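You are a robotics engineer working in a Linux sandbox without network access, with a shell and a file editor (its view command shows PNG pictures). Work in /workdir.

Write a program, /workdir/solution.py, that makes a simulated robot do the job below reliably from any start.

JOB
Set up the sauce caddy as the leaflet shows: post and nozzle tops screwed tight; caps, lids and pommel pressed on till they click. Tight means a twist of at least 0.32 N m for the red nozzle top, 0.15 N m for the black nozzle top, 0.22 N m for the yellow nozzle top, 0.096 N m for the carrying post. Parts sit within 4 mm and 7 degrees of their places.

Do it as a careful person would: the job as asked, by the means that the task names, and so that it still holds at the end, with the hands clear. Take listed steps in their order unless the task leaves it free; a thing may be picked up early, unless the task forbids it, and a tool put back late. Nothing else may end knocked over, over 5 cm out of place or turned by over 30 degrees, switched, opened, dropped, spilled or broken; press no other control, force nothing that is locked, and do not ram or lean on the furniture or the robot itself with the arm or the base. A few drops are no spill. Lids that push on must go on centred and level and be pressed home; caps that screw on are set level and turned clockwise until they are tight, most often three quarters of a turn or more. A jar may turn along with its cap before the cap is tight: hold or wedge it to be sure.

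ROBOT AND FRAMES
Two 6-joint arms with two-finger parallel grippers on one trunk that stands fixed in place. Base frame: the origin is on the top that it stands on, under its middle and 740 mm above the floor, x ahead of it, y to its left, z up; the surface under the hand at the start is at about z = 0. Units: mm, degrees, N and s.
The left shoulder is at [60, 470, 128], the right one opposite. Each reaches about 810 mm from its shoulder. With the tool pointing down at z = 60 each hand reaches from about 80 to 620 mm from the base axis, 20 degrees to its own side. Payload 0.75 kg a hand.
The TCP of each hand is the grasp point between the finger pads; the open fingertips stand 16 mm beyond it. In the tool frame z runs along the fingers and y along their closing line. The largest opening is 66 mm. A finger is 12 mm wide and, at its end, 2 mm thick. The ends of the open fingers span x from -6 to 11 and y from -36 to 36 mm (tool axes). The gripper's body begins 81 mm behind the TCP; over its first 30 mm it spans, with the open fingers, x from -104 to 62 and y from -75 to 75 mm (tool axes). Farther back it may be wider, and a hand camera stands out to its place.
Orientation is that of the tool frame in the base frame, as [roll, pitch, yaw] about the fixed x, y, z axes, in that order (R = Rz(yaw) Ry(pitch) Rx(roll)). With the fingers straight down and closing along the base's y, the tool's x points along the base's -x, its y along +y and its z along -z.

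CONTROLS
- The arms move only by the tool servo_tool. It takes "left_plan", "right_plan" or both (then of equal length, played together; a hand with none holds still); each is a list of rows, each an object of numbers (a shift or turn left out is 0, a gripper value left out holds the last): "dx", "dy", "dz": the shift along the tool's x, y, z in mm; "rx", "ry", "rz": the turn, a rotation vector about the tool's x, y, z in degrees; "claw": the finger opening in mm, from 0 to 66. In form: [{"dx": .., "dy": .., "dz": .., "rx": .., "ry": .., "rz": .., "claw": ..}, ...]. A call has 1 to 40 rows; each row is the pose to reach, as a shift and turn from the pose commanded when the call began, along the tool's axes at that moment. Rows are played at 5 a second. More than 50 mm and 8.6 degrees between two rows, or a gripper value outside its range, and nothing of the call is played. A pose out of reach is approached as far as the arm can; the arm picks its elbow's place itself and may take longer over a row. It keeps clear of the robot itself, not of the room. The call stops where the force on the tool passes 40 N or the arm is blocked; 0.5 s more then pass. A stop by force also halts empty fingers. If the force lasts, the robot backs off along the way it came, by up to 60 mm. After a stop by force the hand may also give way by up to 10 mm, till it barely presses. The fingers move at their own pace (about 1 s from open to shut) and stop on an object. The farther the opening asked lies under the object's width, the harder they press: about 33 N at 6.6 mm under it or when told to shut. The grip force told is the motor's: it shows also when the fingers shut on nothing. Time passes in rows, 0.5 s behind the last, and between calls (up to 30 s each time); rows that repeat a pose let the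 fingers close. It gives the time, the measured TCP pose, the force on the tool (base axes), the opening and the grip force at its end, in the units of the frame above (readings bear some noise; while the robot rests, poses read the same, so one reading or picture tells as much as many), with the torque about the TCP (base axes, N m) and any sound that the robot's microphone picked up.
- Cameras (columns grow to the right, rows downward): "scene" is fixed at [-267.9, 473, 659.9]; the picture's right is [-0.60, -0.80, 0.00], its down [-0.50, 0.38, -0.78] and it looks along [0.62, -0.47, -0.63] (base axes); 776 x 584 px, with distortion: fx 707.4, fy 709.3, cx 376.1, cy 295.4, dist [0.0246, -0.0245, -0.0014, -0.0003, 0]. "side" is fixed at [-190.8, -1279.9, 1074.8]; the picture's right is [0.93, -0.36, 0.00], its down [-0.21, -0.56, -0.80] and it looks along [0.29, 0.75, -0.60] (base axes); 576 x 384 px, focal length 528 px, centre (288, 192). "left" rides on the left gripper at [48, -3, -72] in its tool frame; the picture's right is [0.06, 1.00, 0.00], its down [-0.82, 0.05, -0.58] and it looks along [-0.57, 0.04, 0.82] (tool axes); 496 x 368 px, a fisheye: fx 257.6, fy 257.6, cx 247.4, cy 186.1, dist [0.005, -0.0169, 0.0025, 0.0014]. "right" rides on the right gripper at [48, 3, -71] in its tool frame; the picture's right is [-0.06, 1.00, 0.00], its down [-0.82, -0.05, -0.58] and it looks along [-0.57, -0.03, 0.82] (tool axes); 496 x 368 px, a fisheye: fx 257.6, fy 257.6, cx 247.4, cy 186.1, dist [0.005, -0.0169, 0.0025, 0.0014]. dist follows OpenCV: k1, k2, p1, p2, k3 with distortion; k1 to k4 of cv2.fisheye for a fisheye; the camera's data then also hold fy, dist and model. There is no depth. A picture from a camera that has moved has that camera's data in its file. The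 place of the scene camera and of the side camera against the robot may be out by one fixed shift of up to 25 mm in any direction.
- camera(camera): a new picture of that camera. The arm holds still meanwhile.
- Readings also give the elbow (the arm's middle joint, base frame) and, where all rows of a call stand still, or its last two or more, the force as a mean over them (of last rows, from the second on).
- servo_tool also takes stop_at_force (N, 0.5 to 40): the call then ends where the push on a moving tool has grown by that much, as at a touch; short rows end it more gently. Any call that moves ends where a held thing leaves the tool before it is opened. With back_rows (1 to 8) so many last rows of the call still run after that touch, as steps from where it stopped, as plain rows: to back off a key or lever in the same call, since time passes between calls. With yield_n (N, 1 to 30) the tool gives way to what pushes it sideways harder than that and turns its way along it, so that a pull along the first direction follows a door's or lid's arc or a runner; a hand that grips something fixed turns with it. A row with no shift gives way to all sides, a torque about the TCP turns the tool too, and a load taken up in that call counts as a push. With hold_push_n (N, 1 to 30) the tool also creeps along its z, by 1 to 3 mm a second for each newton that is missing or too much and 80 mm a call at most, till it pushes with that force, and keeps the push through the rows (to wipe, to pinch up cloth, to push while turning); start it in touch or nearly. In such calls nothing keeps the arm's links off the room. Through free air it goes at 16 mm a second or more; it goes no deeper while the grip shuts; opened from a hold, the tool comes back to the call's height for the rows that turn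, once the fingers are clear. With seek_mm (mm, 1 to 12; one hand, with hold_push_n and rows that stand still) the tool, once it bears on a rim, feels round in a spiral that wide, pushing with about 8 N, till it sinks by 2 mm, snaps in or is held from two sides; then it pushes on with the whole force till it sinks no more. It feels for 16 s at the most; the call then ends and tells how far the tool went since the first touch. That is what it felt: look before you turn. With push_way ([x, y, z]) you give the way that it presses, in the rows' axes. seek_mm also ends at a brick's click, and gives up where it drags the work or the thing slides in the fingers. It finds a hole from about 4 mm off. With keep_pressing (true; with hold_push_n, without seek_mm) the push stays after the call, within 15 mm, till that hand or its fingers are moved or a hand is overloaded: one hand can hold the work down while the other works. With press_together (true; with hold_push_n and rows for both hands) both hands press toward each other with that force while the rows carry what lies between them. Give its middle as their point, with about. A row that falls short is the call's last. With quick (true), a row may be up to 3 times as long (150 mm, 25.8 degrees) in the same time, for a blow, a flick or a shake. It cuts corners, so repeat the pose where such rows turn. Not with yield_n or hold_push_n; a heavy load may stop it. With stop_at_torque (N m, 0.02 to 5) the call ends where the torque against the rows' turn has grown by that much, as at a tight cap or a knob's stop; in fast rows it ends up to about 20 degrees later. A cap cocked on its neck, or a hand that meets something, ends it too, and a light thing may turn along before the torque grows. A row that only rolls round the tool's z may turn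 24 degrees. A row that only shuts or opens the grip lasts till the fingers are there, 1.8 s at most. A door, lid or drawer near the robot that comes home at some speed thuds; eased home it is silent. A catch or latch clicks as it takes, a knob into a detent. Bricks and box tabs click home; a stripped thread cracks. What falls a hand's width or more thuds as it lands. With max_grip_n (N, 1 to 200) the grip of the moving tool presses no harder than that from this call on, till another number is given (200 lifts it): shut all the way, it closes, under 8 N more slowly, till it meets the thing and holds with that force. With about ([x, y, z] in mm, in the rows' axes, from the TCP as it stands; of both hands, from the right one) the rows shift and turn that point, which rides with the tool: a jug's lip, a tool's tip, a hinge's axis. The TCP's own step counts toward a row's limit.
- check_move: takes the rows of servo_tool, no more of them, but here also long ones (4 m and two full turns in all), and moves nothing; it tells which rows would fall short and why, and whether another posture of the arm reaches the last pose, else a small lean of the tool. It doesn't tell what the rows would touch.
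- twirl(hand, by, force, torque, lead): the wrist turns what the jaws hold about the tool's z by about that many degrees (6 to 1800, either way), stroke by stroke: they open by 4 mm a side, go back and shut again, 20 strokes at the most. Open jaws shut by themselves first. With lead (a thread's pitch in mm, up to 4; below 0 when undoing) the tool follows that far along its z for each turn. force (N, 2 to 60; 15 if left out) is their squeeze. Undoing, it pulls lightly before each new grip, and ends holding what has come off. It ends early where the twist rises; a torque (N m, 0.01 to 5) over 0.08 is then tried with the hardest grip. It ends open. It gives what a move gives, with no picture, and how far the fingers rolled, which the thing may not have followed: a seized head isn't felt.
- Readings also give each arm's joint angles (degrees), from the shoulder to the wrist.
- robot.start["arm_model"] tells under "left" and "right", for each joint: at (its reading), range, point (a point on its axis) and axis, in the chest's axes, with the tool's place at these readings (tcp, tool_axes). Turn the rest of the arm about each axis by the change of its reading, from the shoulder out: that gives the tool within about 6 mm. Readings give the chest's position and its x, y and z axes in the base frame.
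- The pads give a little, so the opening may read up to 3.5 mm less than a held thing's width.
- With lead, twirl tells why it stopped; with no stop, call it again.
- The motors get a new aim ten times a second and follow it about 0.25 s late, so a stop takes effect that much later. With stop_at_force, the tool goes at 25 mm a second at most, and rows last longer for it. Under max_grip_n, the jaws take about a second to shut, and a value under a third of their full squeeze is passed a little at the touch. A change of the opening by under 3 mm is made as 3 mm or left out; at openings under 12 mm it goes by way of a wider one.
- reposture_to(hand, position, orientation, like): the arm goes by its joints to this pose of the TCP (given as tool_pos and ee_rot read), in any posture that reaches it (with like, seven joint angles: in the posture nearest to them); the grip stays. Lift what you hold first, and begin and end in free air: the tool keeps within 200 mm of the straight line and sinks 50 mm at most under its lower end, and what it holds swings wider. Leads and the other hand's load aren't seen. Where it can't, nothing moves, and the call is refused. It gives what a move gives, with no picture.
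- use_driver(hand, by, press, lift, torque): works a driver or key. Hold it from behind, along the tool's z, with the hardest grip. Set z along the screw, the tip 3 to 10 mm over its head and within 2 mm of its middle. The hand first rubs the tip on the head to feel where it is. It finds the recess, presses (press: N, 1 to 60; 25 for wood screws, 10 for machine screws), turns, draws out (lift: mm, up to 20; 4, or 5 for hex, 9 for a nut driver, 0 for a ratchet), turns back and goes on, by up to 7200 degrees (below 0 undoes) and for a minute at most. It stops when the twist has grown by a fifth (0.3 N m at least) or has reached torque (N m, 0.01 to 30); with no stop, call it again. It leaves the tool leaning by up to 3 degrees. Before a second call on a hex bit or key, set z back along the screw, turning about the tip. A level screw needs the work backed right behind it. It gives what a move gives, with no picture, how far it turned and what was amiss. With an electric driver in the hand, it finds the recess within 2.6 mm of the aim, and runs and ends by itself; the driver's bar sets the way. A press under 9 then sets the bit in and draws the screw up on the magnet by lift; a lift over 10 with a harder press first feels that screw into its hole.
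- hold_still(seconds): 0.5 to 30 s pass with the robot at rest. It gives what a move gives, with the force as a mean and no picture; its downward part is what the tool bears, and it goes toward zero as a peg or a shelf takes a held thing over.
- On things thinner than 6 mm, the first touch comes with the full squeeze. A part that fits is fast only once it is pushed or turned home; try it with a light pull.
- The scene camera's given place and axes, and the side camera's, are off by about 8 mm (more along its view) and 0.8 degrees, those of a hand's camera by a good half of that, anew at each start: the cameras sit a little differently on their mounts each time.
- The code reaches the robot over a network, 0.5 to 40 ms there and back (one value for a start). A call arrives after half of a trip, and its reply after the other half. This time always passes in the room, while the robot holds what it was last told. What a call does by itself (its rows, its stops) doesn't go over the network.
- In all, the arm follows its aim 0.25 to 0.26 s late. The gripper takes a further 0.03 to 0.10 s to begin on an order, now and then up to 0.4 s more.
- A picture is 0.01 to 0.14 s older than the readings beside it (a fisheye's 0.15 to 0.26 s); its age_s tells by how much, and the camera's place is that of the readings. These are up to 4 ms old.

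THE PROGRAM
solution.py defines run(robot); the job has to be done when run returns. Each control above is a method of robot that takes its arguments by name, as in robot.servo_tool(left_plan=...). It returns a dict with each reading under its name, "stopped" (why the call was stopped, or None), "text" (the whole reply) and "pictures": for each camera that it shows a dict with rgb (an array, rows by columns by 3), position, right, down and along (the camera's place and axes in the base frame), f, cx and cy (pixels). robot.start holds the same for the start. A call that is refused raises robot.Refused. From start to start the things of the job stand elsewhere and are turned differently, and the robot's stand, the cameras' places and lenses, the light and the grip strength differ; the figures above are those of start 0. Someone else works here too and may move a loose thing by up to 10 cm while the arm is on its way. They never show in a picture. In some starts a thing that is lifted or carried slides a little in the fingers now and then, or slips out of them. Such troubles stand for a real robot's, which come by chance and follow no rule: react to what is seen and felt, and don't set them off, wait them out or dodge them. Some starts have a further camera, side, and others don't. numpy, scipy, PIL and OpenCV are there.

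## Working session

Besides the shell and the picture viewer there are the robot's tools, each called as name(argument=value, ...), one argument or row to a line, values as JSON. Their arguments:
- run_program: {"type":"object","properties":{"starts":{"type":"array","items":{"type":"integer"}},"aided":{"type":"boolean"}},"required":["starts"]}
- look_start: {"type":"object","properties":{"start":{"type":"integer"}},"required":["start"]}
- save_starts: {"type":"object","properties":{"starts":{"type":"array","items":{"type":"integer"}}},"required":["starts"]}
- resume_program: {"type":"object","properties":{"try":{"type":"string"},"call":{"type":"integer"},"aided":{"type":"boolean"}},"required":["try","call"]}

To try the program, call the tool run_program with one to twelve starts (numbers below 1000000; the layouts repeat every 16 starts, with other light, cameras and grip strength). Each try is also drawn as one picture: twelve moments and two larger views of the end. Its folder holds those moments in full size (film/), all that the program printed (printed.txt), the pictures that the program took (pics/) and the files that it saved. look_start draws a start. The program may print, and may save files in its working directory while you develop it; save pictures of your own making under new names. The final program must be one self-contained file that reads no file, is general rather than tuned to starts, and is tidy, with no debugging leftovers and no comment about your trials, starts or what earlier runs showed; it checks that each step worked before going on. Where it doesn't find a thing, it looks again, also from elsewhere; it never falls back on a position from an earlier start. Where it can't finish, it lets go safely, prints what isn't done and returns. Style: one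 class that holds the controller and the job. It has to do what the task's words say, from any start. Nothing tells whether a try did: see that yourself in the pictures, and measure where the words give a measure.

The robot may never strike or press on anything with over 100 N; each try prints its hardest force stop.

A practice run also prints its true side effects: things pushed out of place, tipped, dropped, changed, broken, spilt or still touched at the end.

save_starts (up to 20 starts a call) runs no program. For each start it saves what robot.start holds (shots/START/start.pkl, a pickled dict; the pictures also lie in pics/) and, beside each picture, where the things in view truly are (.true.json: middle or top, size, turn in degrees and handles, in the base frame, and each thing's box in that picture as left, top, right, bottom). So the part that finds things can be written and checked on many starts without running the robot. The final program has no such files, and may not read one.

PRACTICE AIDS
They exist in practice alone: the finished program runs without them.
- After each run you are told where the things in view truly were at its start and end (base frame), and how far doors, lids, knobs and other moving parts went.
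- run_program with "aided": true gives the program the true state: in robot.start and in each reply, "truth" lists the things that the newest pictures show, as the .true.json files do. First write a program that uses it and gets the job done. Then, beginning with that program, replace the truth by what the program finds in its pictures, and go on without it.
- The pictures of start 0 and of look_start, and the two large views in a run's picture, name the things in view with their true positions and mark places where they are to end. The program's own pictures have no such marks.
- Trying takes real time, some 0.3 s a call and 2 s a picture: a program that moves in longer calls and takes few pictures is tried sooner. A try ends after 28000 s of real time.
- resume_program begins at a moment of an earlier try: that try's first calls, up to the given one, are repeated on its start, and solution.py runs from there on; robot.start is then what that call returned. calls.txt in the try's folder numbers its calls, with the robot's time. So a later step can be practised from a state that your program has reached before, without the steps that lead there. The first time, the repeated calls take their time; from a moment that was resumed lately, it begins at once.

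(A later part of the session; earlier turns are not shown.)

```bash
cd /workdir && cat src/e_job.py
```

```text
from d_move import *

GRIP_HEIGHT = {'post': 108, 'bottle': 76, 'nozzle': 8, 'cap': 10.5, 'pot': 34, 'lid': 7.5,
               'spoon': 54, 'pommel': 22.5}
LYING_GRIP = {'post': 85, 'bottle': 60, 'nozzle': 8, 'cap': 9.5, 'pot': 24, 'lid': 6, 'spoon': 50,
              'pommel': 22.5}
GRIP_WIDTH = {'post': 18, 'bottle': 48, 'nozzle': 40, 'cap': 14, 'pot': 49, 'lid': 57, 'spoon': 8,
              'pommel': 38}
YAWS = np.arange(0, 360, 15.0)
LEANS = [(lean, lean) for lean in (0, 12, -12, 24, -24, 36, -36, 48, -48)]
TIPPING = [(43, -37), (-37, 43)]
# Where each camera looks to find the loose things: x, y and the way it faces.
SURVEY = {'left': [(60, 400, 70), (130, 230, 0), (40, 130, -80), (-30, 320, -170), (-170, 260, -170)],
          'right': [(80, -280, 0), (40, -110, 80), (-30, -300, 170), (-190, -260, 170)]}
NO_WAY = SimpleNamespace(cost=np.inf)


def cost(way):
    return way.cost


def opening_for(kind):
    return min(OPEN, GRIP_WIDTH[kind] + 22.0)


def approach_to(part):
    """From where, in the tool's frame, the open fingers close in on a part."""
    if part.kind == 'post' and part.frame[2, 2] > 0.7:
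        return pose(34 * EX)
    return pose(-(50 if part.kind == 'bottle' else 38) * EZ)


def heading(vector):
    return np.degrees(np.arctan2(vector[1], vector[0]))


class Handle(Move):
    # ------------------------------------------------------------ looking round

    def rate(self, hand, tools, gap, load=None, ignore=()):
        """A cost for each tool pose: high near limits and things, infinite where it won't do."""
        q = self.joints_for(hand, tools)
        room = joint_room(q)
        costs = np.full(len(q), np.inf)
        if (room > 0).any():
            space = self.clearance(hand, q[room > 0], gap, load, ignore)
            costs[room > 0] = np.where(space > 2, 40 * np.maximum(0, 1 - space / 12) ** 2, np.inf)
        stretched = np.nan_to_num(np.maximum(0, 55 - q[:, 2]) / 10) ** 2
        return costs + 12 * np.maximum(0, 1 - room / 12) + stretched

    def effort(self, hand, tools):
        moves = np.nan_to_num(abs(self.joints_for(hand, tools) - self.joints(hand)).max(-1))
        return moves / 40 + self.arms[hand].parked

    def viewpoint(self, target, distance, hands=tuple(SIDE), yaw=None, slant=8):
        """A hand and a pose from which its camera looks at the target, so far from the vertical."""
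        yaws, leans = (a.ravel() for a in np.meshgrid(YAWS, (0, -12, 12, 24, 36)))
        axes, off = facing(yaws, leans), np.clip(slant - leans, 12, 45)
        best = NO_WAY
        for hand in hands:
            seen_at = self.arms[hand].mount[:3, 3] + distance * about(EY, -off)[..., 2]
            tools = pose(target - (axes @ seen_at[..., None])[..., 0], axes)
            costs = self.rate(hand, tools, OPEN, self.load(hand))
            costs += abs(leans + off - slant) / 6 + abs(leans) / 30 + self.effort(hand, tools) / 3
            costs += self.whim * self.dice.random(len(costs))
            if yaw is not None:
                costs += abs((yaws - yaw + 180) % 360 - 180) / 8
            best = min(best, SimpleNamespace(cost=costs.min(), hand=hand, tool=tools[costs.argmin()]),
                       key=cost)
        return best

    def look_from(self, way):
        if np.isinf(way.cost):
            raise Trouble('there is no place to look from')
        self.travel(way.hand, way.tool, claw=OPEN)
        return self.look(way.hand)

    def overview(self, hand):
        """Pictures of all the table on a hand's side."""
        return [self.look_from(self.viewpoint(np.array([x, y, 0]), 385, [hand], yaw))
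                for x, y, yaw in SURVEY[hand]]

    def table_spots(self, hand):
        spots = np.mgrid[-380:290:4.0, -560:620:4.0, 0:1].reshape(3, -1).T
        return spots[(spots[:, 1] * SIDE[hand] > -60)
                     & (spots[:, 0] + self.arms[hand].model[14] > -110)]

    def survey(self):
        """Calibrates both arms on the tray and finds the loose parts."""
        views = {}
        for hand in SIDE:
            self.anchor(hand)
            self.slide(hand, pose([min(0, 225 - self.reading(hand)[0, 3]), 0, 0]) @ self.tool(hand), 35)
        for hand, side in SIDE.items():
            start = np.array([230, 200 * side, 330]) - self.arms[hand].model[14:]
            self.travel(hand, pose(start, DOWN), claw=OPEN)
            views[hand] = [self.look(hand)] + self.overview(hand)
            self.park(hand)
            for view in views[hand]:
                self.place_view(view)
        for part in self.parts.values():
            if part.frame is None:
                hand = 'left' if part.colour in SAUCES else 'right'
                axes = [EZ, *LYING[:6]] if part.kind == 'cap' else [EZ]
                score, frame = self.search(part, views[hand], self.table_spots(hand), axes)
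                part.frame = frame if score > 0.4 else None

    def find(self, part):
        """Looks for a part round where it was last seen, and then all over the table."""
        last, part.frame, part.sure = part.frame, None, False
        axes = [EZ, *(LYING[:6] if part.kind in ('cap', 'pot') else [] if part.kind == 'lid' else LYING)]
        if last is not None:
            centre, views = last[:3, 3] * [1, 1, 0], []
            way = self.viewpoint(centre, 340)
            for _ in range(2):
                views.append(self.look_from(way))
                score, frame = self.search(part, views, centre + level_grid(170, 4.0), axes)
                if score > 0.7 - 0.1 * len(views):
                    part.frame = frame
                    return
                way = self.viewpoint(centre, 340, yaw=heading(way.tool[:3, 0]))
        for hand in sorted(SIDE, key=lambda h: (h == 'left') != (part.colour in SAUCES)):
            score, frame = self.search(part, self.overview(hand), self.table_spots(hand), axes)
            if score > 0.5:
                part.frame = frame
                return
        raise Trouble(f'the {part.name} is nowhere to be seen')

    def best_fit(self, part, view, frames, spread, axes=np.eye(3), pivot=None):
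        """Fits the part's outline from each of these poses; gives the best score and its pose."""
        usable, found = self.usable(view, part), []
        if part.colour == 'black':
            view = shaded(view, bodies(part, frames[0]), usable)
        for k, frame in enumerate(frames):
            frame, score = fit_part(part, frame, [view], [usable], spread, axes, (8, 6, 4, 3, 3), pivot)
            if part.colour != 'grey':
                score = (score + agreement(part, frame, [view], [usable])) / 2
            found.append((score - 0.05 * (k > 0), frame))
        return max(found, key=first)

    def refit(self, part, view, radius=12.0):
        """Corrects where a loose part is from a near view; tells whether it points as it did."""
        axis = part.frame[:3, 2]
        if part.colour == 'grey':
            score, frame = self.best_fit(part, view, [part.frame], [0.7, 0.7, 0.3, 0.3, 0.3, 0.1])
        else:
            axes = [axis] if abs(axis[2]) > 0.7 else about(EZ, np.arange(-30, 31, 15)) @ axis
            if part.kind == 'cap' and radius > 8:
                axes = [EZ, *about(EZ, YAWS[:12])[..., 0]]
            score, frame = self.search_near(part, [view], [self.usable(view, part)], part.frame,
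                                            axes, radius)
            if score < 0.45:
                raise Trouble(f'the {part.name} is not where it was')
        if part.kind == 'cap':
            outward, squareness, light = near_end(frame, view)
            clear = score > 0.55 and squareness > 0.55 and not 0.68 < light < 0.82
            part.sure = clear or part.sure and abs(axis @ frame[:3, 2]) > 0.75
            if frame[:3, 2] @ (outward * (light - 0.75) if clear else axis) < 0:
                frame = frame @ pose(HEIGHT['cap'] * EZ, DOWN)
        part.frame = pose(frame[:3, 3], swing(axis, frame[:3, 2]) @ part.frame[:3, :3])
        part.score = score
        return axis @ frame[:3, 2] > 0.9

    def inspect(self, cap):
        """Looks at the ends of a tip cap till it is clear which of them is open."""
        for tried in range(4):
            axis, distance = cap.frame[:3, 2], 135 + 10 * tried
            if abs(axis[2]) > 0.7:
                ways = [self.viewpoint(middle(cap), distance, yaw=90 * tried if tried else None, slant=22)]
            else:
                ways = sorted((self.viewpoint(middle(cap), distance, yaw=heading(end), slant=52)
                               for end in (axis, -axis)), key=cost)
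            ways = [way for way in ways if way.cost < 30] or [NO_WAY]
            self.refit(cap, self.look_from(ways[tried % len(ways)]), 15)
            if cap.sure:
                return
        raise Trouble(f'it is not clear which end of the {cap.name} is open')

    def check_gap(self, hand):
        part = self.arms[hand].held
        if self.gap(hand) < GRIP_WIDTH[part.kind] / 2:
            raise Trouble(f'the {part.name} has slipped out')

    def check_hold(self, hand, view):
        """Measures how the held part lies in the fingers."""
        self.check_gap(hand)
        part = self.arms[hand].held
        pads, grip = view.tool @ pose(PAD), pose(-PAD) @ part.in_hand
        if part.colour == 'grey':
            frames = [pads @ pose(down * EZ, about(EY, tilt)) @ grip
                      for down in (0, 4) for tilt in (0, -2, 2, -5, 5)]
        else:
            x, z, tilt = np.mgrid[-5:5.1:1, -4:8.1:1.5, -12:12.1:3].reshape(3, -1)
            trials = pads @ pose(np.stack([x, 0 * x, z], -1), about(EY, tilt)) @ grip
            _, rough = best_trial(part, trials, [view], [self.usable(view, part)], 0.008 * abs(tilt))
            frames = [pads @ grip, rough]
        score, frame = self.best_fit(part, view, frames, [0.6, 0.3, 0.6, 0.3, 0.5, 0.1], pads[:3, :3],
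                                     inverse(grip)[:3, 3])
        if score > 0.45:
            part.in_hand = inverse(view.tool) @ frame
        return score

    # ------------------------------------------------------------ taking and setting down

    def plan(self, part, place, leans, judge=None):
        """The cheapest way to take a part and set it down on a place.

        leans are those of the tool, in pairs for taking and setting down. judge gives a cost
        to each way that the part's axis may then point.
        """
        best, axis = NO_WAY, part.frame[:3, 2]
        gap, width, approach = opening_for(part.kind), GRIP_WIDTH[part.kind], approach_to(part)
        ignore = [part, self.parts.get(part.carrier)] if judge is None else [part]
        families = [YAWS] if abs(axis[2]) > 0.7 else [[heading(axis) + k] for k in (0, 180)]
        if part.kind == 'cap' and len(families) > 1 and leans is not TIPPING:
            families += [[heading(axis) + k] for k in (90, 270)]
        height = GRIP_HEIGHT[part.kind] if axis[2] > 0.7 else LYING_GRIP[part.kind]
        for (lean, lean_there), hand, yaws in itertools.product(leans, SIDE, families):
            takes = pose(part.frame[:3, 3] + height * axis, facing(yaws, lean)) @ pose(-PAD)
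            grips, axes = inverse(part.frame) @ takes, facing(YAWS, lean_there)
            turned = axes @ grips[0, :3, :3].T
            liked = np.full(len(YAWS), abs(lean - 3) / 5 + 8 * (abs(grips[0, 2, 1]) > 0.7))
            liked += self.whim * self.dice.random() + (0 if judge is None else judge(turned[:, :, 2]))
            if liked.min() >= best.cost:
                continue
            lowest = (np.vstack(BODIES[part.kind]) @ turned[0, 2]).min()
            feet = place - lowest * EZ - HEIGHT[part.kind] / 2 * turned[:, :, 2] * [1, 1, 0]
            puts = pose(feet, turned) @ grips[0]
            take, put = (np.max([self.rate(hand, poses, opening, ignore=ignore) for poses, opening
                                 in ((tools, gap), (tools, width), (raised(tools, rise), width),
                                     (tools @ approach, gap))], axis=0)
                         for tools, rise in ((takes, 28), (puts, 40)))
            rolls = [np.nan_to_num(self.joints_for(hand, tools)[:, 5]) for tools in (takes, puts)]
            take += self.effort(hand, takes) + self.whim * self.dice.random(len(take))
            costs = (take[:, None] + put + liked
                     + abs(rolls[0][:, None] - rolls[1]) / 60)
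            if part.kind == 'spoon' and axis[2] > 0.7:
                costs = np.where(np.eye(len(YAWS)), costs, np.inf)
            i, j = np.unravel_index(costs.argmin(), costs.shape)
            if costs[i, j] < best.cost:
                best = SimpleNamespace(cost=costs[i, j], hand=hand, grip=grips[i], lean=lean,
                                       goal=puts[j] @ inverse(grips[i]))
        return best

    def free_spots(self, part, middle_y, count=4):
        """Level places near that y of the base with room for the part and a hand."""
        origin = self.arms['left'].model[14:]
        spots = np.mgrid[100:420:15.0, -330:331:15.0, 0:1].reshape(3, -1).T - origin * [1, 1, 0]
        size = max(RADIUS[part.kind], 0 if part.frame[2, 2] > 0.7 else HEIGHT[part.kind] / 2)
        floors = floor_at(spots[:, None] + (size + 14) * CIRCLE)
        spots[:, 2] = floors[:, 0]
        things = [(*fixture[:2], fixture[2] + fixture[3] / 2) for fixture in self.fixtures()]
        things += [(x - origin[0], y - origin[1], r + top / 2) for x, y, r, top in FEET]
        things += [(*middle(other)[:2], RADIUS[other.kind] + middle(other)[2])
                   for other in self.standing_about(part)]
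        things = np.array(things)
        room = (np.linalg.norm(spots[:, None, :2] - things[:, :2], axis=-1) - things[:, 2]).min(1) - size
        merit = np.minimum(room, 70) - 0.3 * np.hypot(*(spots + origin - [170, middle_y, 0])[:, :2].T)
        merit[(np.ptp(floors, axis=1) > 0) | (room < 12)] = -np.inf
        best = []
        while len(best) < count and merit.max() > -np.inf:
            best.append(spots[merit.argmax()])
            merit[np.linalg.norm(spots - best[-1], axis=1) < 50] = -np.inf
        return best

    def hand_over(self, part, place, leans):
        """The cheapest way to set an upright part down where it can better be taken from."""
        best, frame = NO_WAY, part.frame
        for spot in self.free_spots(part, 0):
            way = self.plan(part, spot, LEANS)
            if way.cost < best.cost:
                part.frame = way.goal
                way.cost += self.plan(part, place, leans).cost
                part.frame = frame
                best = min(best, way, key=cost)
        return best

    def righting(self, part):
        """The next move that brings a part that lies, or stands on its head, nearer to upright."""
        side = np.sign(middle(part)[1] + self.arms['left'].model[15])
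        spots = self.free_spots(part, 0, 3) + self.free_spots(part, 150 * side, 2)

        def upward(axes):
            return np.where(axes[:, 2] > 0.9, 0, np.inf)

        def easy_to_tip(spot):
            grips = [pose(spot + RADIUS[part.kind] * EZ, facing(YAWS + 180 * (lean > 0), lean)) @ pose(-PAD)
                     for lean, _ in TIPPING]
            costs = np.array([self.rate(hand, tools, opening_for(part.kind), ignore=[part])
                              + 4 * (k > 0) for hand in SIDE for k, tools in enumerate(grips)])
            costs = np.max([np.roll(costs, k, 1) for k in (-1, 0, 1)], axis=0).min(0)
            return lambda axes: np.where(abs(axes[:, 2]) < 0.4,
                                         costs[np.round(heading(axes.T) / 15).astype(int)], np.inf)

        lies = abs(part.frame[2, 2]) < 0.7
        ways = [self.plan(part, spot, TIPPING, judge=upward) for spot in spots if lies]
        if min(ways + [NO_WAY], key=cost).cost > 16:
            for spot in spots:
                ways.append(self.plan(part, spot, LEANS[:5] if lies else TIPPING, judge=easy_to_tip(spot)))
                if np.isfinite(ways[-1].cost):
                    ways[-1].cost += 14
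        return min(ways + [NO_WAY], key=cost)

    def grip(self, hand, part):
        """Shuts the fingers on a part, which draws it into their middle."""
        centre = pose(HEIGHT[part.kind] / 2 * EZ)
        gap = self.claw(hand, 0, max_grip_n=200)
        grip = pose(-PAD) @ inverse(self.tool(hand)) @ part.frame
        by_its_ends = abs(grip[1, 2]) > 0.7
        if not -4.5 < gap - (HEIGHT if by_its_ends else GRIP_WIDTH)[part.kind] < 2.5:
            raise Trouble(f'the fingers missed the {part.name}')
        square = unit(grip[:3, 2] * ([0, 1, 0] if by_its_ends else [1, 0, 1]))
        grip = pose(rotation=swing(grip[:3, 2], square)) @ grip @ centre
        grip[1, 3] = 0
        self.arms[hand].held, part.in_hand = part, pose(PAD) @ grip @ inverse(centre)

    def take(self, part, hand, grip):
        """Picks a part up; tells False, and leaves it, if it has turned meanwhile."""
        approach = approach_to(part)
        self.travel(hand, part.frame @ grip @ approach, claw=opening_for(part.kind))
        if not self.refit(part, self.look(hand)):
            return False
        self.settle(hand, part.frame @ grip @ approach, within=(3, 3, 8), tries=2)
        self.slide(hand, part.frame @ grip)
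        self.settle(hand, part.frame @ grip, within=(1.5, 1.5, 2), tries=2)
        if not self.refit(part, self.look(hand), 6):
            self.slide(hand, self.tool(hand) @ approach)
            return False
        self.settle(hand, part.frame @ grip, within=(0.9, 0.9, 1.5), tries=3)
        self.grip(hand, part)
        self.slide(hand, raised(self.tool(hand), 30), 8)
        self.check_gap(hand)
        return True

    def let_go(self, hand, frame):
        """Opens the fingers on the held part, which is then thought to be at frame."""
        arm, part = self.arms[hand], self.arms[hand].held
        self.bear(hand, self.tool(hand), 0 * EZ, claw=opening_for(part.kind), rest=3)
        arm.held, part.in_hand, part.frame = None, None, frame

    def release(self, hand, frame):
        """Lets go and draws back."""
        part = self.arms[hand].held
        self.let_go(hand, frame)
        self.slide(hand, self.tool(hand) @ approach_to(part), rest=1)

    def set_down(self, hand, tool):
        """Sets the held part on the floor under a pose of the tool."""
        part = self.arms[hand].held
        self.travel(hand, raised(tool, 22))
        self.check_hold(hand, self.look(hand))
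        corners = np.vstack(bodies(part, tool @ part.in_hand))
        self.slide(hand, raised(tool, floor_at(corners.mean(0)) - corners[:, 2].min() - 1), 8, free=False)
        frame = self.tool(hand) @ part.in_hand
        axis = np.sign(frame[2, 2]) * EZ if abs(frame[2, 2]) > 0.7 else unit(frame[:3, 2] * [1, 1, 0])
        self.release(hand, resting(part.kind, carry(frame, HEIGHT[part.kind] / 2 * EZ[None])[0], axis))
        self.refit(part, self.look(hand))

    def fetch(self, part, place, leans):
        """Takes a part so that it can be set on its place; gives the hand and the part's goal."""
        for _ in range(8):
            if part.kind == 'cap' and not part.sure:
                self.inspect(part)
            if part.frame[2, 2] > 0.7:
                way = self.plan(part, place, leans)
                detour = way if way.cost < 12 else self.hand_over(part, place, leans)
                if way.cost < detour.cost + 4:
                    if self.take(part, way.hand, way.grip):
                        return way.hand, way.goal
                    continue
            else:
                detour = self.righting(part)
            if np.isinf(detour.cost):
                break
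            if self.take(part, detour.hand, detour.grip):
                self.set_down(detour.hand, detour.goal @ detour.grip)
        raise Trouble(f'there is no way to take the {part.name}')
```

```bash
cd /workdir && cat src/f_steps.py
```

```text
from e_job import *

# Steps across a rim, in units of the step that a fit forgives, to try one after another.
HOPS = np.vstack([np.zeros(3), np.zeros(3), CIRCLE[[0, 20, 10, 30]], 1.5 * CIRCLE[5::10], 2 * CIRCLE[::10]])
TIGHT = {'post': 0.096, 'red nozzle': 0.32, 'black nozzle': 0.15, 'yellow nozzle': 0.22}
# How high over the foot of its carrier each kind of part sits, once it is home.
SEAT = {'nozzle': 102, 'cap': 30, 'lid': 35, 'pommel': 158}
# For each kind of part, the heights over its place at which it would catch on a rim and at
# which it is surely past that rim, and how far off the middle it may be.
ENTRY = {'post': (11, 6, 2.5), 'bottle': (28, 23, 2.0), 'nozzle': (12, 8.5, 1.2), 'cap': (14, 9, 1.2),
         'pot': (14, 9, 1.5), 'lid': (9, 6.5, 1.2), 'spoon': (30, 23, 1.5), 'pommel': (13, 8, 1.2)}
SPOON_LEANS = [(lean, lean) for lean in (24, 36, 48, 56, 64)]


def canted(ring, way, angle):
    """The pose of a bottle that is tipped in its ring, over the edge of its foot."""
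    foot = ring - min(2.5, angle / 2.5) * way + RADIUS['bottle'] * np.sin(np.radians(angle)) * EZ
    return pose(foot, about(np.cross(EZ, way), angle))


class Job(Handle):
    # ------------------------------------------------------------ setting parts on their places

    def place_of(self, part):
        if part.carrier is None:
            return carry(self.plate, np.array([part.place]))[0]
        return self.parts[part.carrier].frame[:3, 3] + SEAT[part.kind] * EZ

    def sight(self, part, view):
        """Corrects where, seen from above, a part and those under it stand on the caddy."""
        trials = pose(level_grid(5, 1)) @ part.frame
        rough = best_trial(part, trials, [view], [self.usable(view, part)])[1]
        score, frame = self.best_fit(part, view, [part.frame, rough], [1, 1, 0.1, 0.01, 0.01, 0.01])
        if score > 0.5:
            shift = pose((frame - part.frame)[:3, 3] * [1, 1, 0])
            for other in self.standing_about():
                if other is part or other.placed and np.hypot(*(other.frame - frame)[:2, 3]) < 15:
                    other.frame = shift @ other.frame
        return score

    def insert(self, part):
        """Takes a part and lowers it toward its place till its foot has got past the rim there.

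        Gives the hand and the tool's pose at which the part would be home.
        """
        rim, entered, hop = ENTRY[part.kind]
        hand, goal = self.fetch(part, self.place_of(part), SPOON_LEANS if part.kind == 'spoon' else LEANS)
        self.travel(hand, raised(goal @ inverse(part.in_hand), rim + 14))
        self.clicked = False
        for offset in hop * HOPS:
            view = self.look(hand)
            self.check_hold(hand, view)
            if part.carrier not in (None, 'post'):
                self.sight(self.parts[part.carrier], view)
            foot = part.in_hand[:3, 3]
            tool = pose(self.place_of(part) + offset, goal[:3, :3]) @ inverse(part.in_hand)
            self.settle(hand, raised(tool, rim + 5), foot, within=(0.6, 0.6, 2), tries=7)
            self.slide(hand, raised(tool, entered - 3), 5, free=False, rest=1)
            print('   entered', self.miss(hand, tool, foot))
            if self.miss(hand, tool, foot)[2] < entered:
                return hand, tool
            self.slide(hand, raised(tool, rim + 12), rest=1)
        raise Trouble(f'the {part.name} does not go in')

    def stand_in(self, part):
        """Stands a bottle or pot in its ring, or a spoon in its socket."""
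        hand, tool = self.insert(part)
        self.slide(hand, raised(tool, -1.5), 6, free=False)
        print('   down', self.miss(hand, tool, part.in_hand[:3, 3]))
        self.release(hand, pose(self.place_of(part), (tool @ part.in_hand)[:3, :3]))
        self.refit(part, self.look(hand), 5)
        part.placed = True

    def set_on_thread(self, part):
        hand, tool = self.insert(part)
        self.slide(hand, raised(tool, 3 if part.kind == 'nozzle' else -1), 3, free=False)
        print('   down', self.miss(hand, tool, part.in_hand[:3, 3]))
        self.let_go(hand, pose(self.place_of(part) + 5 * EZ * (part.kind == 'nozzle')))
        part.placed = True

    def press(self, hand, tool):
        """Pushes harder and harder, with the tool over this pose, till something clicks."""
        for force in (6, 11, 16, 21, 26, 31, 36):
            print('   press', force, self.miss(hand, tool), self.now[hand + '_force'], self.clicked)
            if self.clicked:
                break
            self.bear(hand, raised(tool, self.miss(hand, tool)[2]), -force * EZ, rest=2)

    def press_on(self, part):
        """Sets a cap, lid or pommel on its carrier and presses it with the fingers round it."""
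        hand, tool = self.insert(part)
        self.slide(hand, raised(tool, 1), 3, free=False)
        self.press(hand, tool)
        self.release(hand, pose(self.place_of(part)))
        part.placed = True
        if not self.clicked:
            raise Trouble(f'the {part.name} did not click')

    def press_from_above(self, part):
        """Presses a part that sits on its carrier home with the shut fingertips."""
        top = part.frame[:3, 3] + HEIGHT[part.kind] * EZ
        tools = pose(top, facing(*(a.ravel() for a in np.meshgrid(YAWS, (0, 12, -12, 24))))) @ pose(-16.5 * EZ)
        ignore = [other for other in self.standing_about() if np.hypot(*(other.frame - part.frame)[:2, 3]) < 15]
        costs = {hand: self.rate(hand, tools, 0, ignore=ignore) + 30 * np.hypot(*tools[:, :2, 2].T)
                 for hand in SIDE}
        hand = min(SIDE, key=lambda h: costs[h].min())
        tool = tools[costs[hand].argmin()]
        self.travel(hand, raised(tool, 25), claw=OPEN)
        self.claw(hand, 0, max_grip_n=200)
        self.settle(hand, raised(tool, 9), 16 * EZ, within=(0.8, 0.8, 2))
        self.clicked = False
        self.slide(hand, tool, 3, free=False)
        self.press(hand, tool)
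        self.slide(hand, raised(tool, 30), claw=OPEN)
        if not self.clicked:
            raise Trouble(f'the {part.name} did not click')

    # ------------------------------------------------------------ screwing

    def around(self, part, height, yaw):
        """Upright tool poses whose pads are at this height of an upright part."""
        return pose(part.frame[:3, 3] + height * EZ, facing(yaw)) @ pose(-PAD)

    def reach_round(self, part, height):
        """Brings the open hand that has most room for turning round a part."""
        tools, gap = self.around(part, height, YAWS), GRIP_WIDTH[part.kind] + 12
        costs = {hand: np.minimum(self.rate(hand, tools, gap, ignore=[part]), 99) for hand in SIDE}
        hand = min(SIDE, key=lambda h: costs[h].mean() + 2 * self.arms[h].parked)
        tool = tools[(costs[hand] + 2 * self.effort(hand, tools)).argmin()]
        if np.linalg.norm(self.miss(hand, tool)) > 15:
            self.travel(hand, raised(tool, 15), claw=opening_for(part.kind))
        self.settle(hand, tool, within=(1.5, 1.5, 3), tries=3)
        return hand

    def regrip(self, hand, part, height, rolled, squeeze):
        """Opens the fingers a little, rolls them to this angle, and grips the part again."""
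        tool = self.around(part, height, heading(-self.tool(hand)[:3, 0]))
        self.bear(hand, tool, 0 * EZ, claw=GRIP_WIDTH[part.kind] + 12, rest=2)
        self.roll(hand, rolled - self.rolled(hand), 24)
        tool = self.around(part, height, heading(-self.tool(hand)[:3, 0]))
        self.settle(hand, tool, within=(0.8, 0.8, 1.8), tries=4)
        if abs(self.claw(hand, 0, max_grip_n=squeeze) - GRIP_WIDTH[part.kind] + 1.5) > 3:
            raise Trouble(f'the {part.name} is not between the fingers')

    def stroke(self, hand, part, height, squeeze, push, torque):
        """Turns a part clockwise as far as the wrist goes; tells whether it ran freely."""
        self.regrip(hand, part, height, -145, squeeze)
        if push:
            self.bear(hand, self.tool(hand), -push * EZ)
        return self.roll(hand, 145 - self.rolled(hand), 12, stop_at_torque=torque)

    def tighten(self, hand, part, steps):
        """Turns the gripped part on in small steps; tells whether it got tight."""
        twists, wanted = [0.0], 1.25 * TIGHT[part.name] + 0.07
        for _ in range(steps):
            self.roll(hand, 4, 4, rest=3)
            twists.append(self.twist(hand))
            if np.mean(twists[-2:]) > wanted and len(twists) > 2:
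                self.roll(hand, 4, 4, rest=3)
                print('   twists', np.round(100 * np.array(twists + [self.twist(hand)])))
                return True
        print('   twists', np.round(100 * np.array(twists)))
        return False

    def screw_post(self, post):
        hand = self.reach_round(post, 115)
        for _ in range(9):
            if not self.stroke(hand, post, 115, 15, 0, 0.1):
                self.regrip(hand, post, 115, min(self.rolled(hand), 40), 200)
                if self.tighten(hand, post, 20):
                    self.claw(hand, opening_for('post'))
                    return
        raise Trouble('the post does not get tight')

    def wedging(self, hand, nozzle, bottle, ring):
        """The way to cant a bottle, and the grip on its top, that leave most room for turning."""
        inward = unit((shoulder(hand) - self.arms[hand].model[14:] - ring) * [1, 1, 0])
        grips = pose((SEAT['nozzle'] + 8) * EZ, facing(YAWS)) @ pose(-PAD)
        load, choices = (nozzle, pose(PAD + 8 * EZ, DOWN)), []
        for way in about(EZ, YAWS)[..., 0]:
            costs = np.max([self.rate(hand, canted(ring, way, angle) @ grips, 40, load, [bottle])
                            for angle in (0, 9, 18)], axis=0)
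            costs = np.max([np.roll(costs, k) for k in range(5)], axis=0) + 0.01 * costs
            choices.append((costs.min() - 3 * way @ inward, way, grips[costs.argmin()]))
        cost, way, grip = min(choices, key=first)
        if np.isinf(cost):
            raise Trouble(f'there is no room to wedge the {bottle.name}')
        return way, grip

    def tighten_wedged(self, hand, nozzle, bottle):
        """Cants the bottle till it jams in its ring, tightens its top, and sets it upright again."""
        ring = self.place_of(bottle)
        way, grip = self.wedging(hand, nozzle, bottle, ring)
        self.regrip(hand, nozzle, 8, -SIDE[hand] * self.joints_for(hand, pose(ring) @ grip)[5], 200)
        self.slide(hand, canted(ring, way, 11) @ grip, 5, free=False)
        for angle in (12.5, 14.5):
            self.bear(hand, canted(ring, way, angle) @ grip, 4 * way - 4 * EZ, rest=1)
            print('   cant', angle, self.miss(hand, canted(ring, way, angle) @ grip), way)
            tight = self.tighten(hand, nozzle, 7)
            tool = about(np.cross(EZ, way), -angle) @ self.tool(hand)[:3, :3]
            grip = inverse(pose(ring)) @ self.around(nozzle, 8, heading(-tool[:, 0]))
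            if tight:
                break
        self.slide(hand, raised(pose(ring) @ grip, 2), 5, free=False)
        self.slide(hand, raised(pose(ring) @ grip, -1), 3, free=False)
        return tight

    def screw_nozzle(self, nozzle):
        """Runs a top down under a push that keeps its bottle still, then tightens it."""
        bottle = self.parts[nozzle.carrier]
        bottle.frame = pose(self.place_of(bottle))
        nozzle.frame = pose(self.place_of(nozzle) + 5 * EZ)
        hand = self.reach_round(nozzle, 8)
        for count in range(7):
            free = self.stroke(hand, nozzle, 8, 200, 12, 0.15)
            nozzle.frame = pose(self.place_of(nozzle) + max(0, 3 - 2 * count) * EZ)
            if (count >= 2 or not free) and self.tighten_wedged(hand, nozzle, bottle):
                self.bear(hand, self.tool(hand), 0 * EZ, claw=opening_for('nozzle'), rest=3)
                self.slide(hand, raised(self.tool(hand), 40), rest=1)
                nozzle.frame = pose(self.place_of(nozzle))
                self.sight(nozzle, self.look(hand))
                return
        raise Trouble(f'the {nozzle.name} does not get tight')

    # ------------------------------------------------------------ the job

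    def mount(self, part):
        if part.frame is None:
            self.find(part)
        if part.kind in ('post', 'nozzle'):
            if not part.placed:
                self.set_on_thread(part)
            (self.screw_post if part.kind == 'post' else self.screw_nozzle)(part)
        elif part.carrier is not None:
            (self.press_from_above if part.placed else self.press_on)(part)
        elif not part.placed:
            self.stand_in(part)
        part.done = True

    def put_aside(self, hand):
        """Sets the held part down on a free spot, lying or standing as it is."""
        part = self.arms[hand].held
        frame = self.tool(hand) @ part.in_hand
        axis = np.sign(frame[2, 2]) * EZ if abs(frame[2, 2]) > 0.5 else unit(frame[:3, 2] * [1, 1, 0])
        axes = about(EZ, YAWS) @ swing(frame[:3, 2], axis) @ frame[:3, :3]
        lowest = (np.vstack(BODIES[part.kind]) @ axes[0, 2]).min()
        tools = np.vstack([pose(spot - lowest * EZ - HEIGHT[part.kind] / 2 * axes[:, :, 2] * [1, 1, 0], axes)
                           for spot in self.free_spots(part, 120 * SIDE[hand], 8)]) @ inverse(part.in_hand)
        costs = self.rate(hand, tools, opening_for(part.kind)) + self.effort(hand, tools)
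        self.slide(hand, raised(self.tool(hand), 25))
        self.set_down(hand, tools[(costs + self.whim * self.dice.random(len(costs))).argmin()])

    def free_hands(self):
        """Leaves both hands empty, open and clear of what they worked on."""
        for hand, arm in self.arms.items():
            part = arm.held
            if part is not None and self.claw(hand, 0, max_grip_n=200) > GRIP_WIDTH[part.kind] / 2:
                self.put_aside(hand)
            elif not arm.parked:
                if part is not None:
                    arm.held, part.frame, part.in_hand = None, self.tool(hand) @ part.in_hand, None
                self.bear(hand, self.tool(hand), 0 * EZ, claw=min(OPEN, self.gap(hand) + 16), rest=3)
                self.slide(hand, self.tool(hand) @ pose(-30 * EZ))

    def recover(self, part):
        """Frees the hands and finds out where the part has got to."""
        self.free_hands()
        place = self.place_of(part)
        if part.frame is not None and np.hypot(*(part.frame[:3, 3] - place)[:2]) < 25:
            last, part.frame, part.placed = part.frame, pose(place + 2 * EZ), True
            if self.sight(part, self.look_from(self.viewpoint(middle(part), 170, slant=25))) > 0.55:
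                part.frame = raised(part.frame, -2)
                return
            part.frame, part.placed = last, False
        self.find(part)

    def work(self):
        """Does the job; gives the names of the parts that it could not put on."""
        self.survey()
        for part in self.parts.values():
            for attempt in range(6):
                if part.done or part.carrier is not None and not self.parts[part.carrier].done:
                    break
                try:
                    self.whim = 3.0 * attempt
                    if attempt:
                        self.recover(part)
                    self.mount(part)
                except Trouble as trouble:
                    print(f'{part.name}: {trouble}')
            self.whim = 0.0
            if not part.done:
                self.free_hands()
        for hand in SIDE:
            self.park(hand)
        return [part.name for part in self.parts.values() if not part.done]
```

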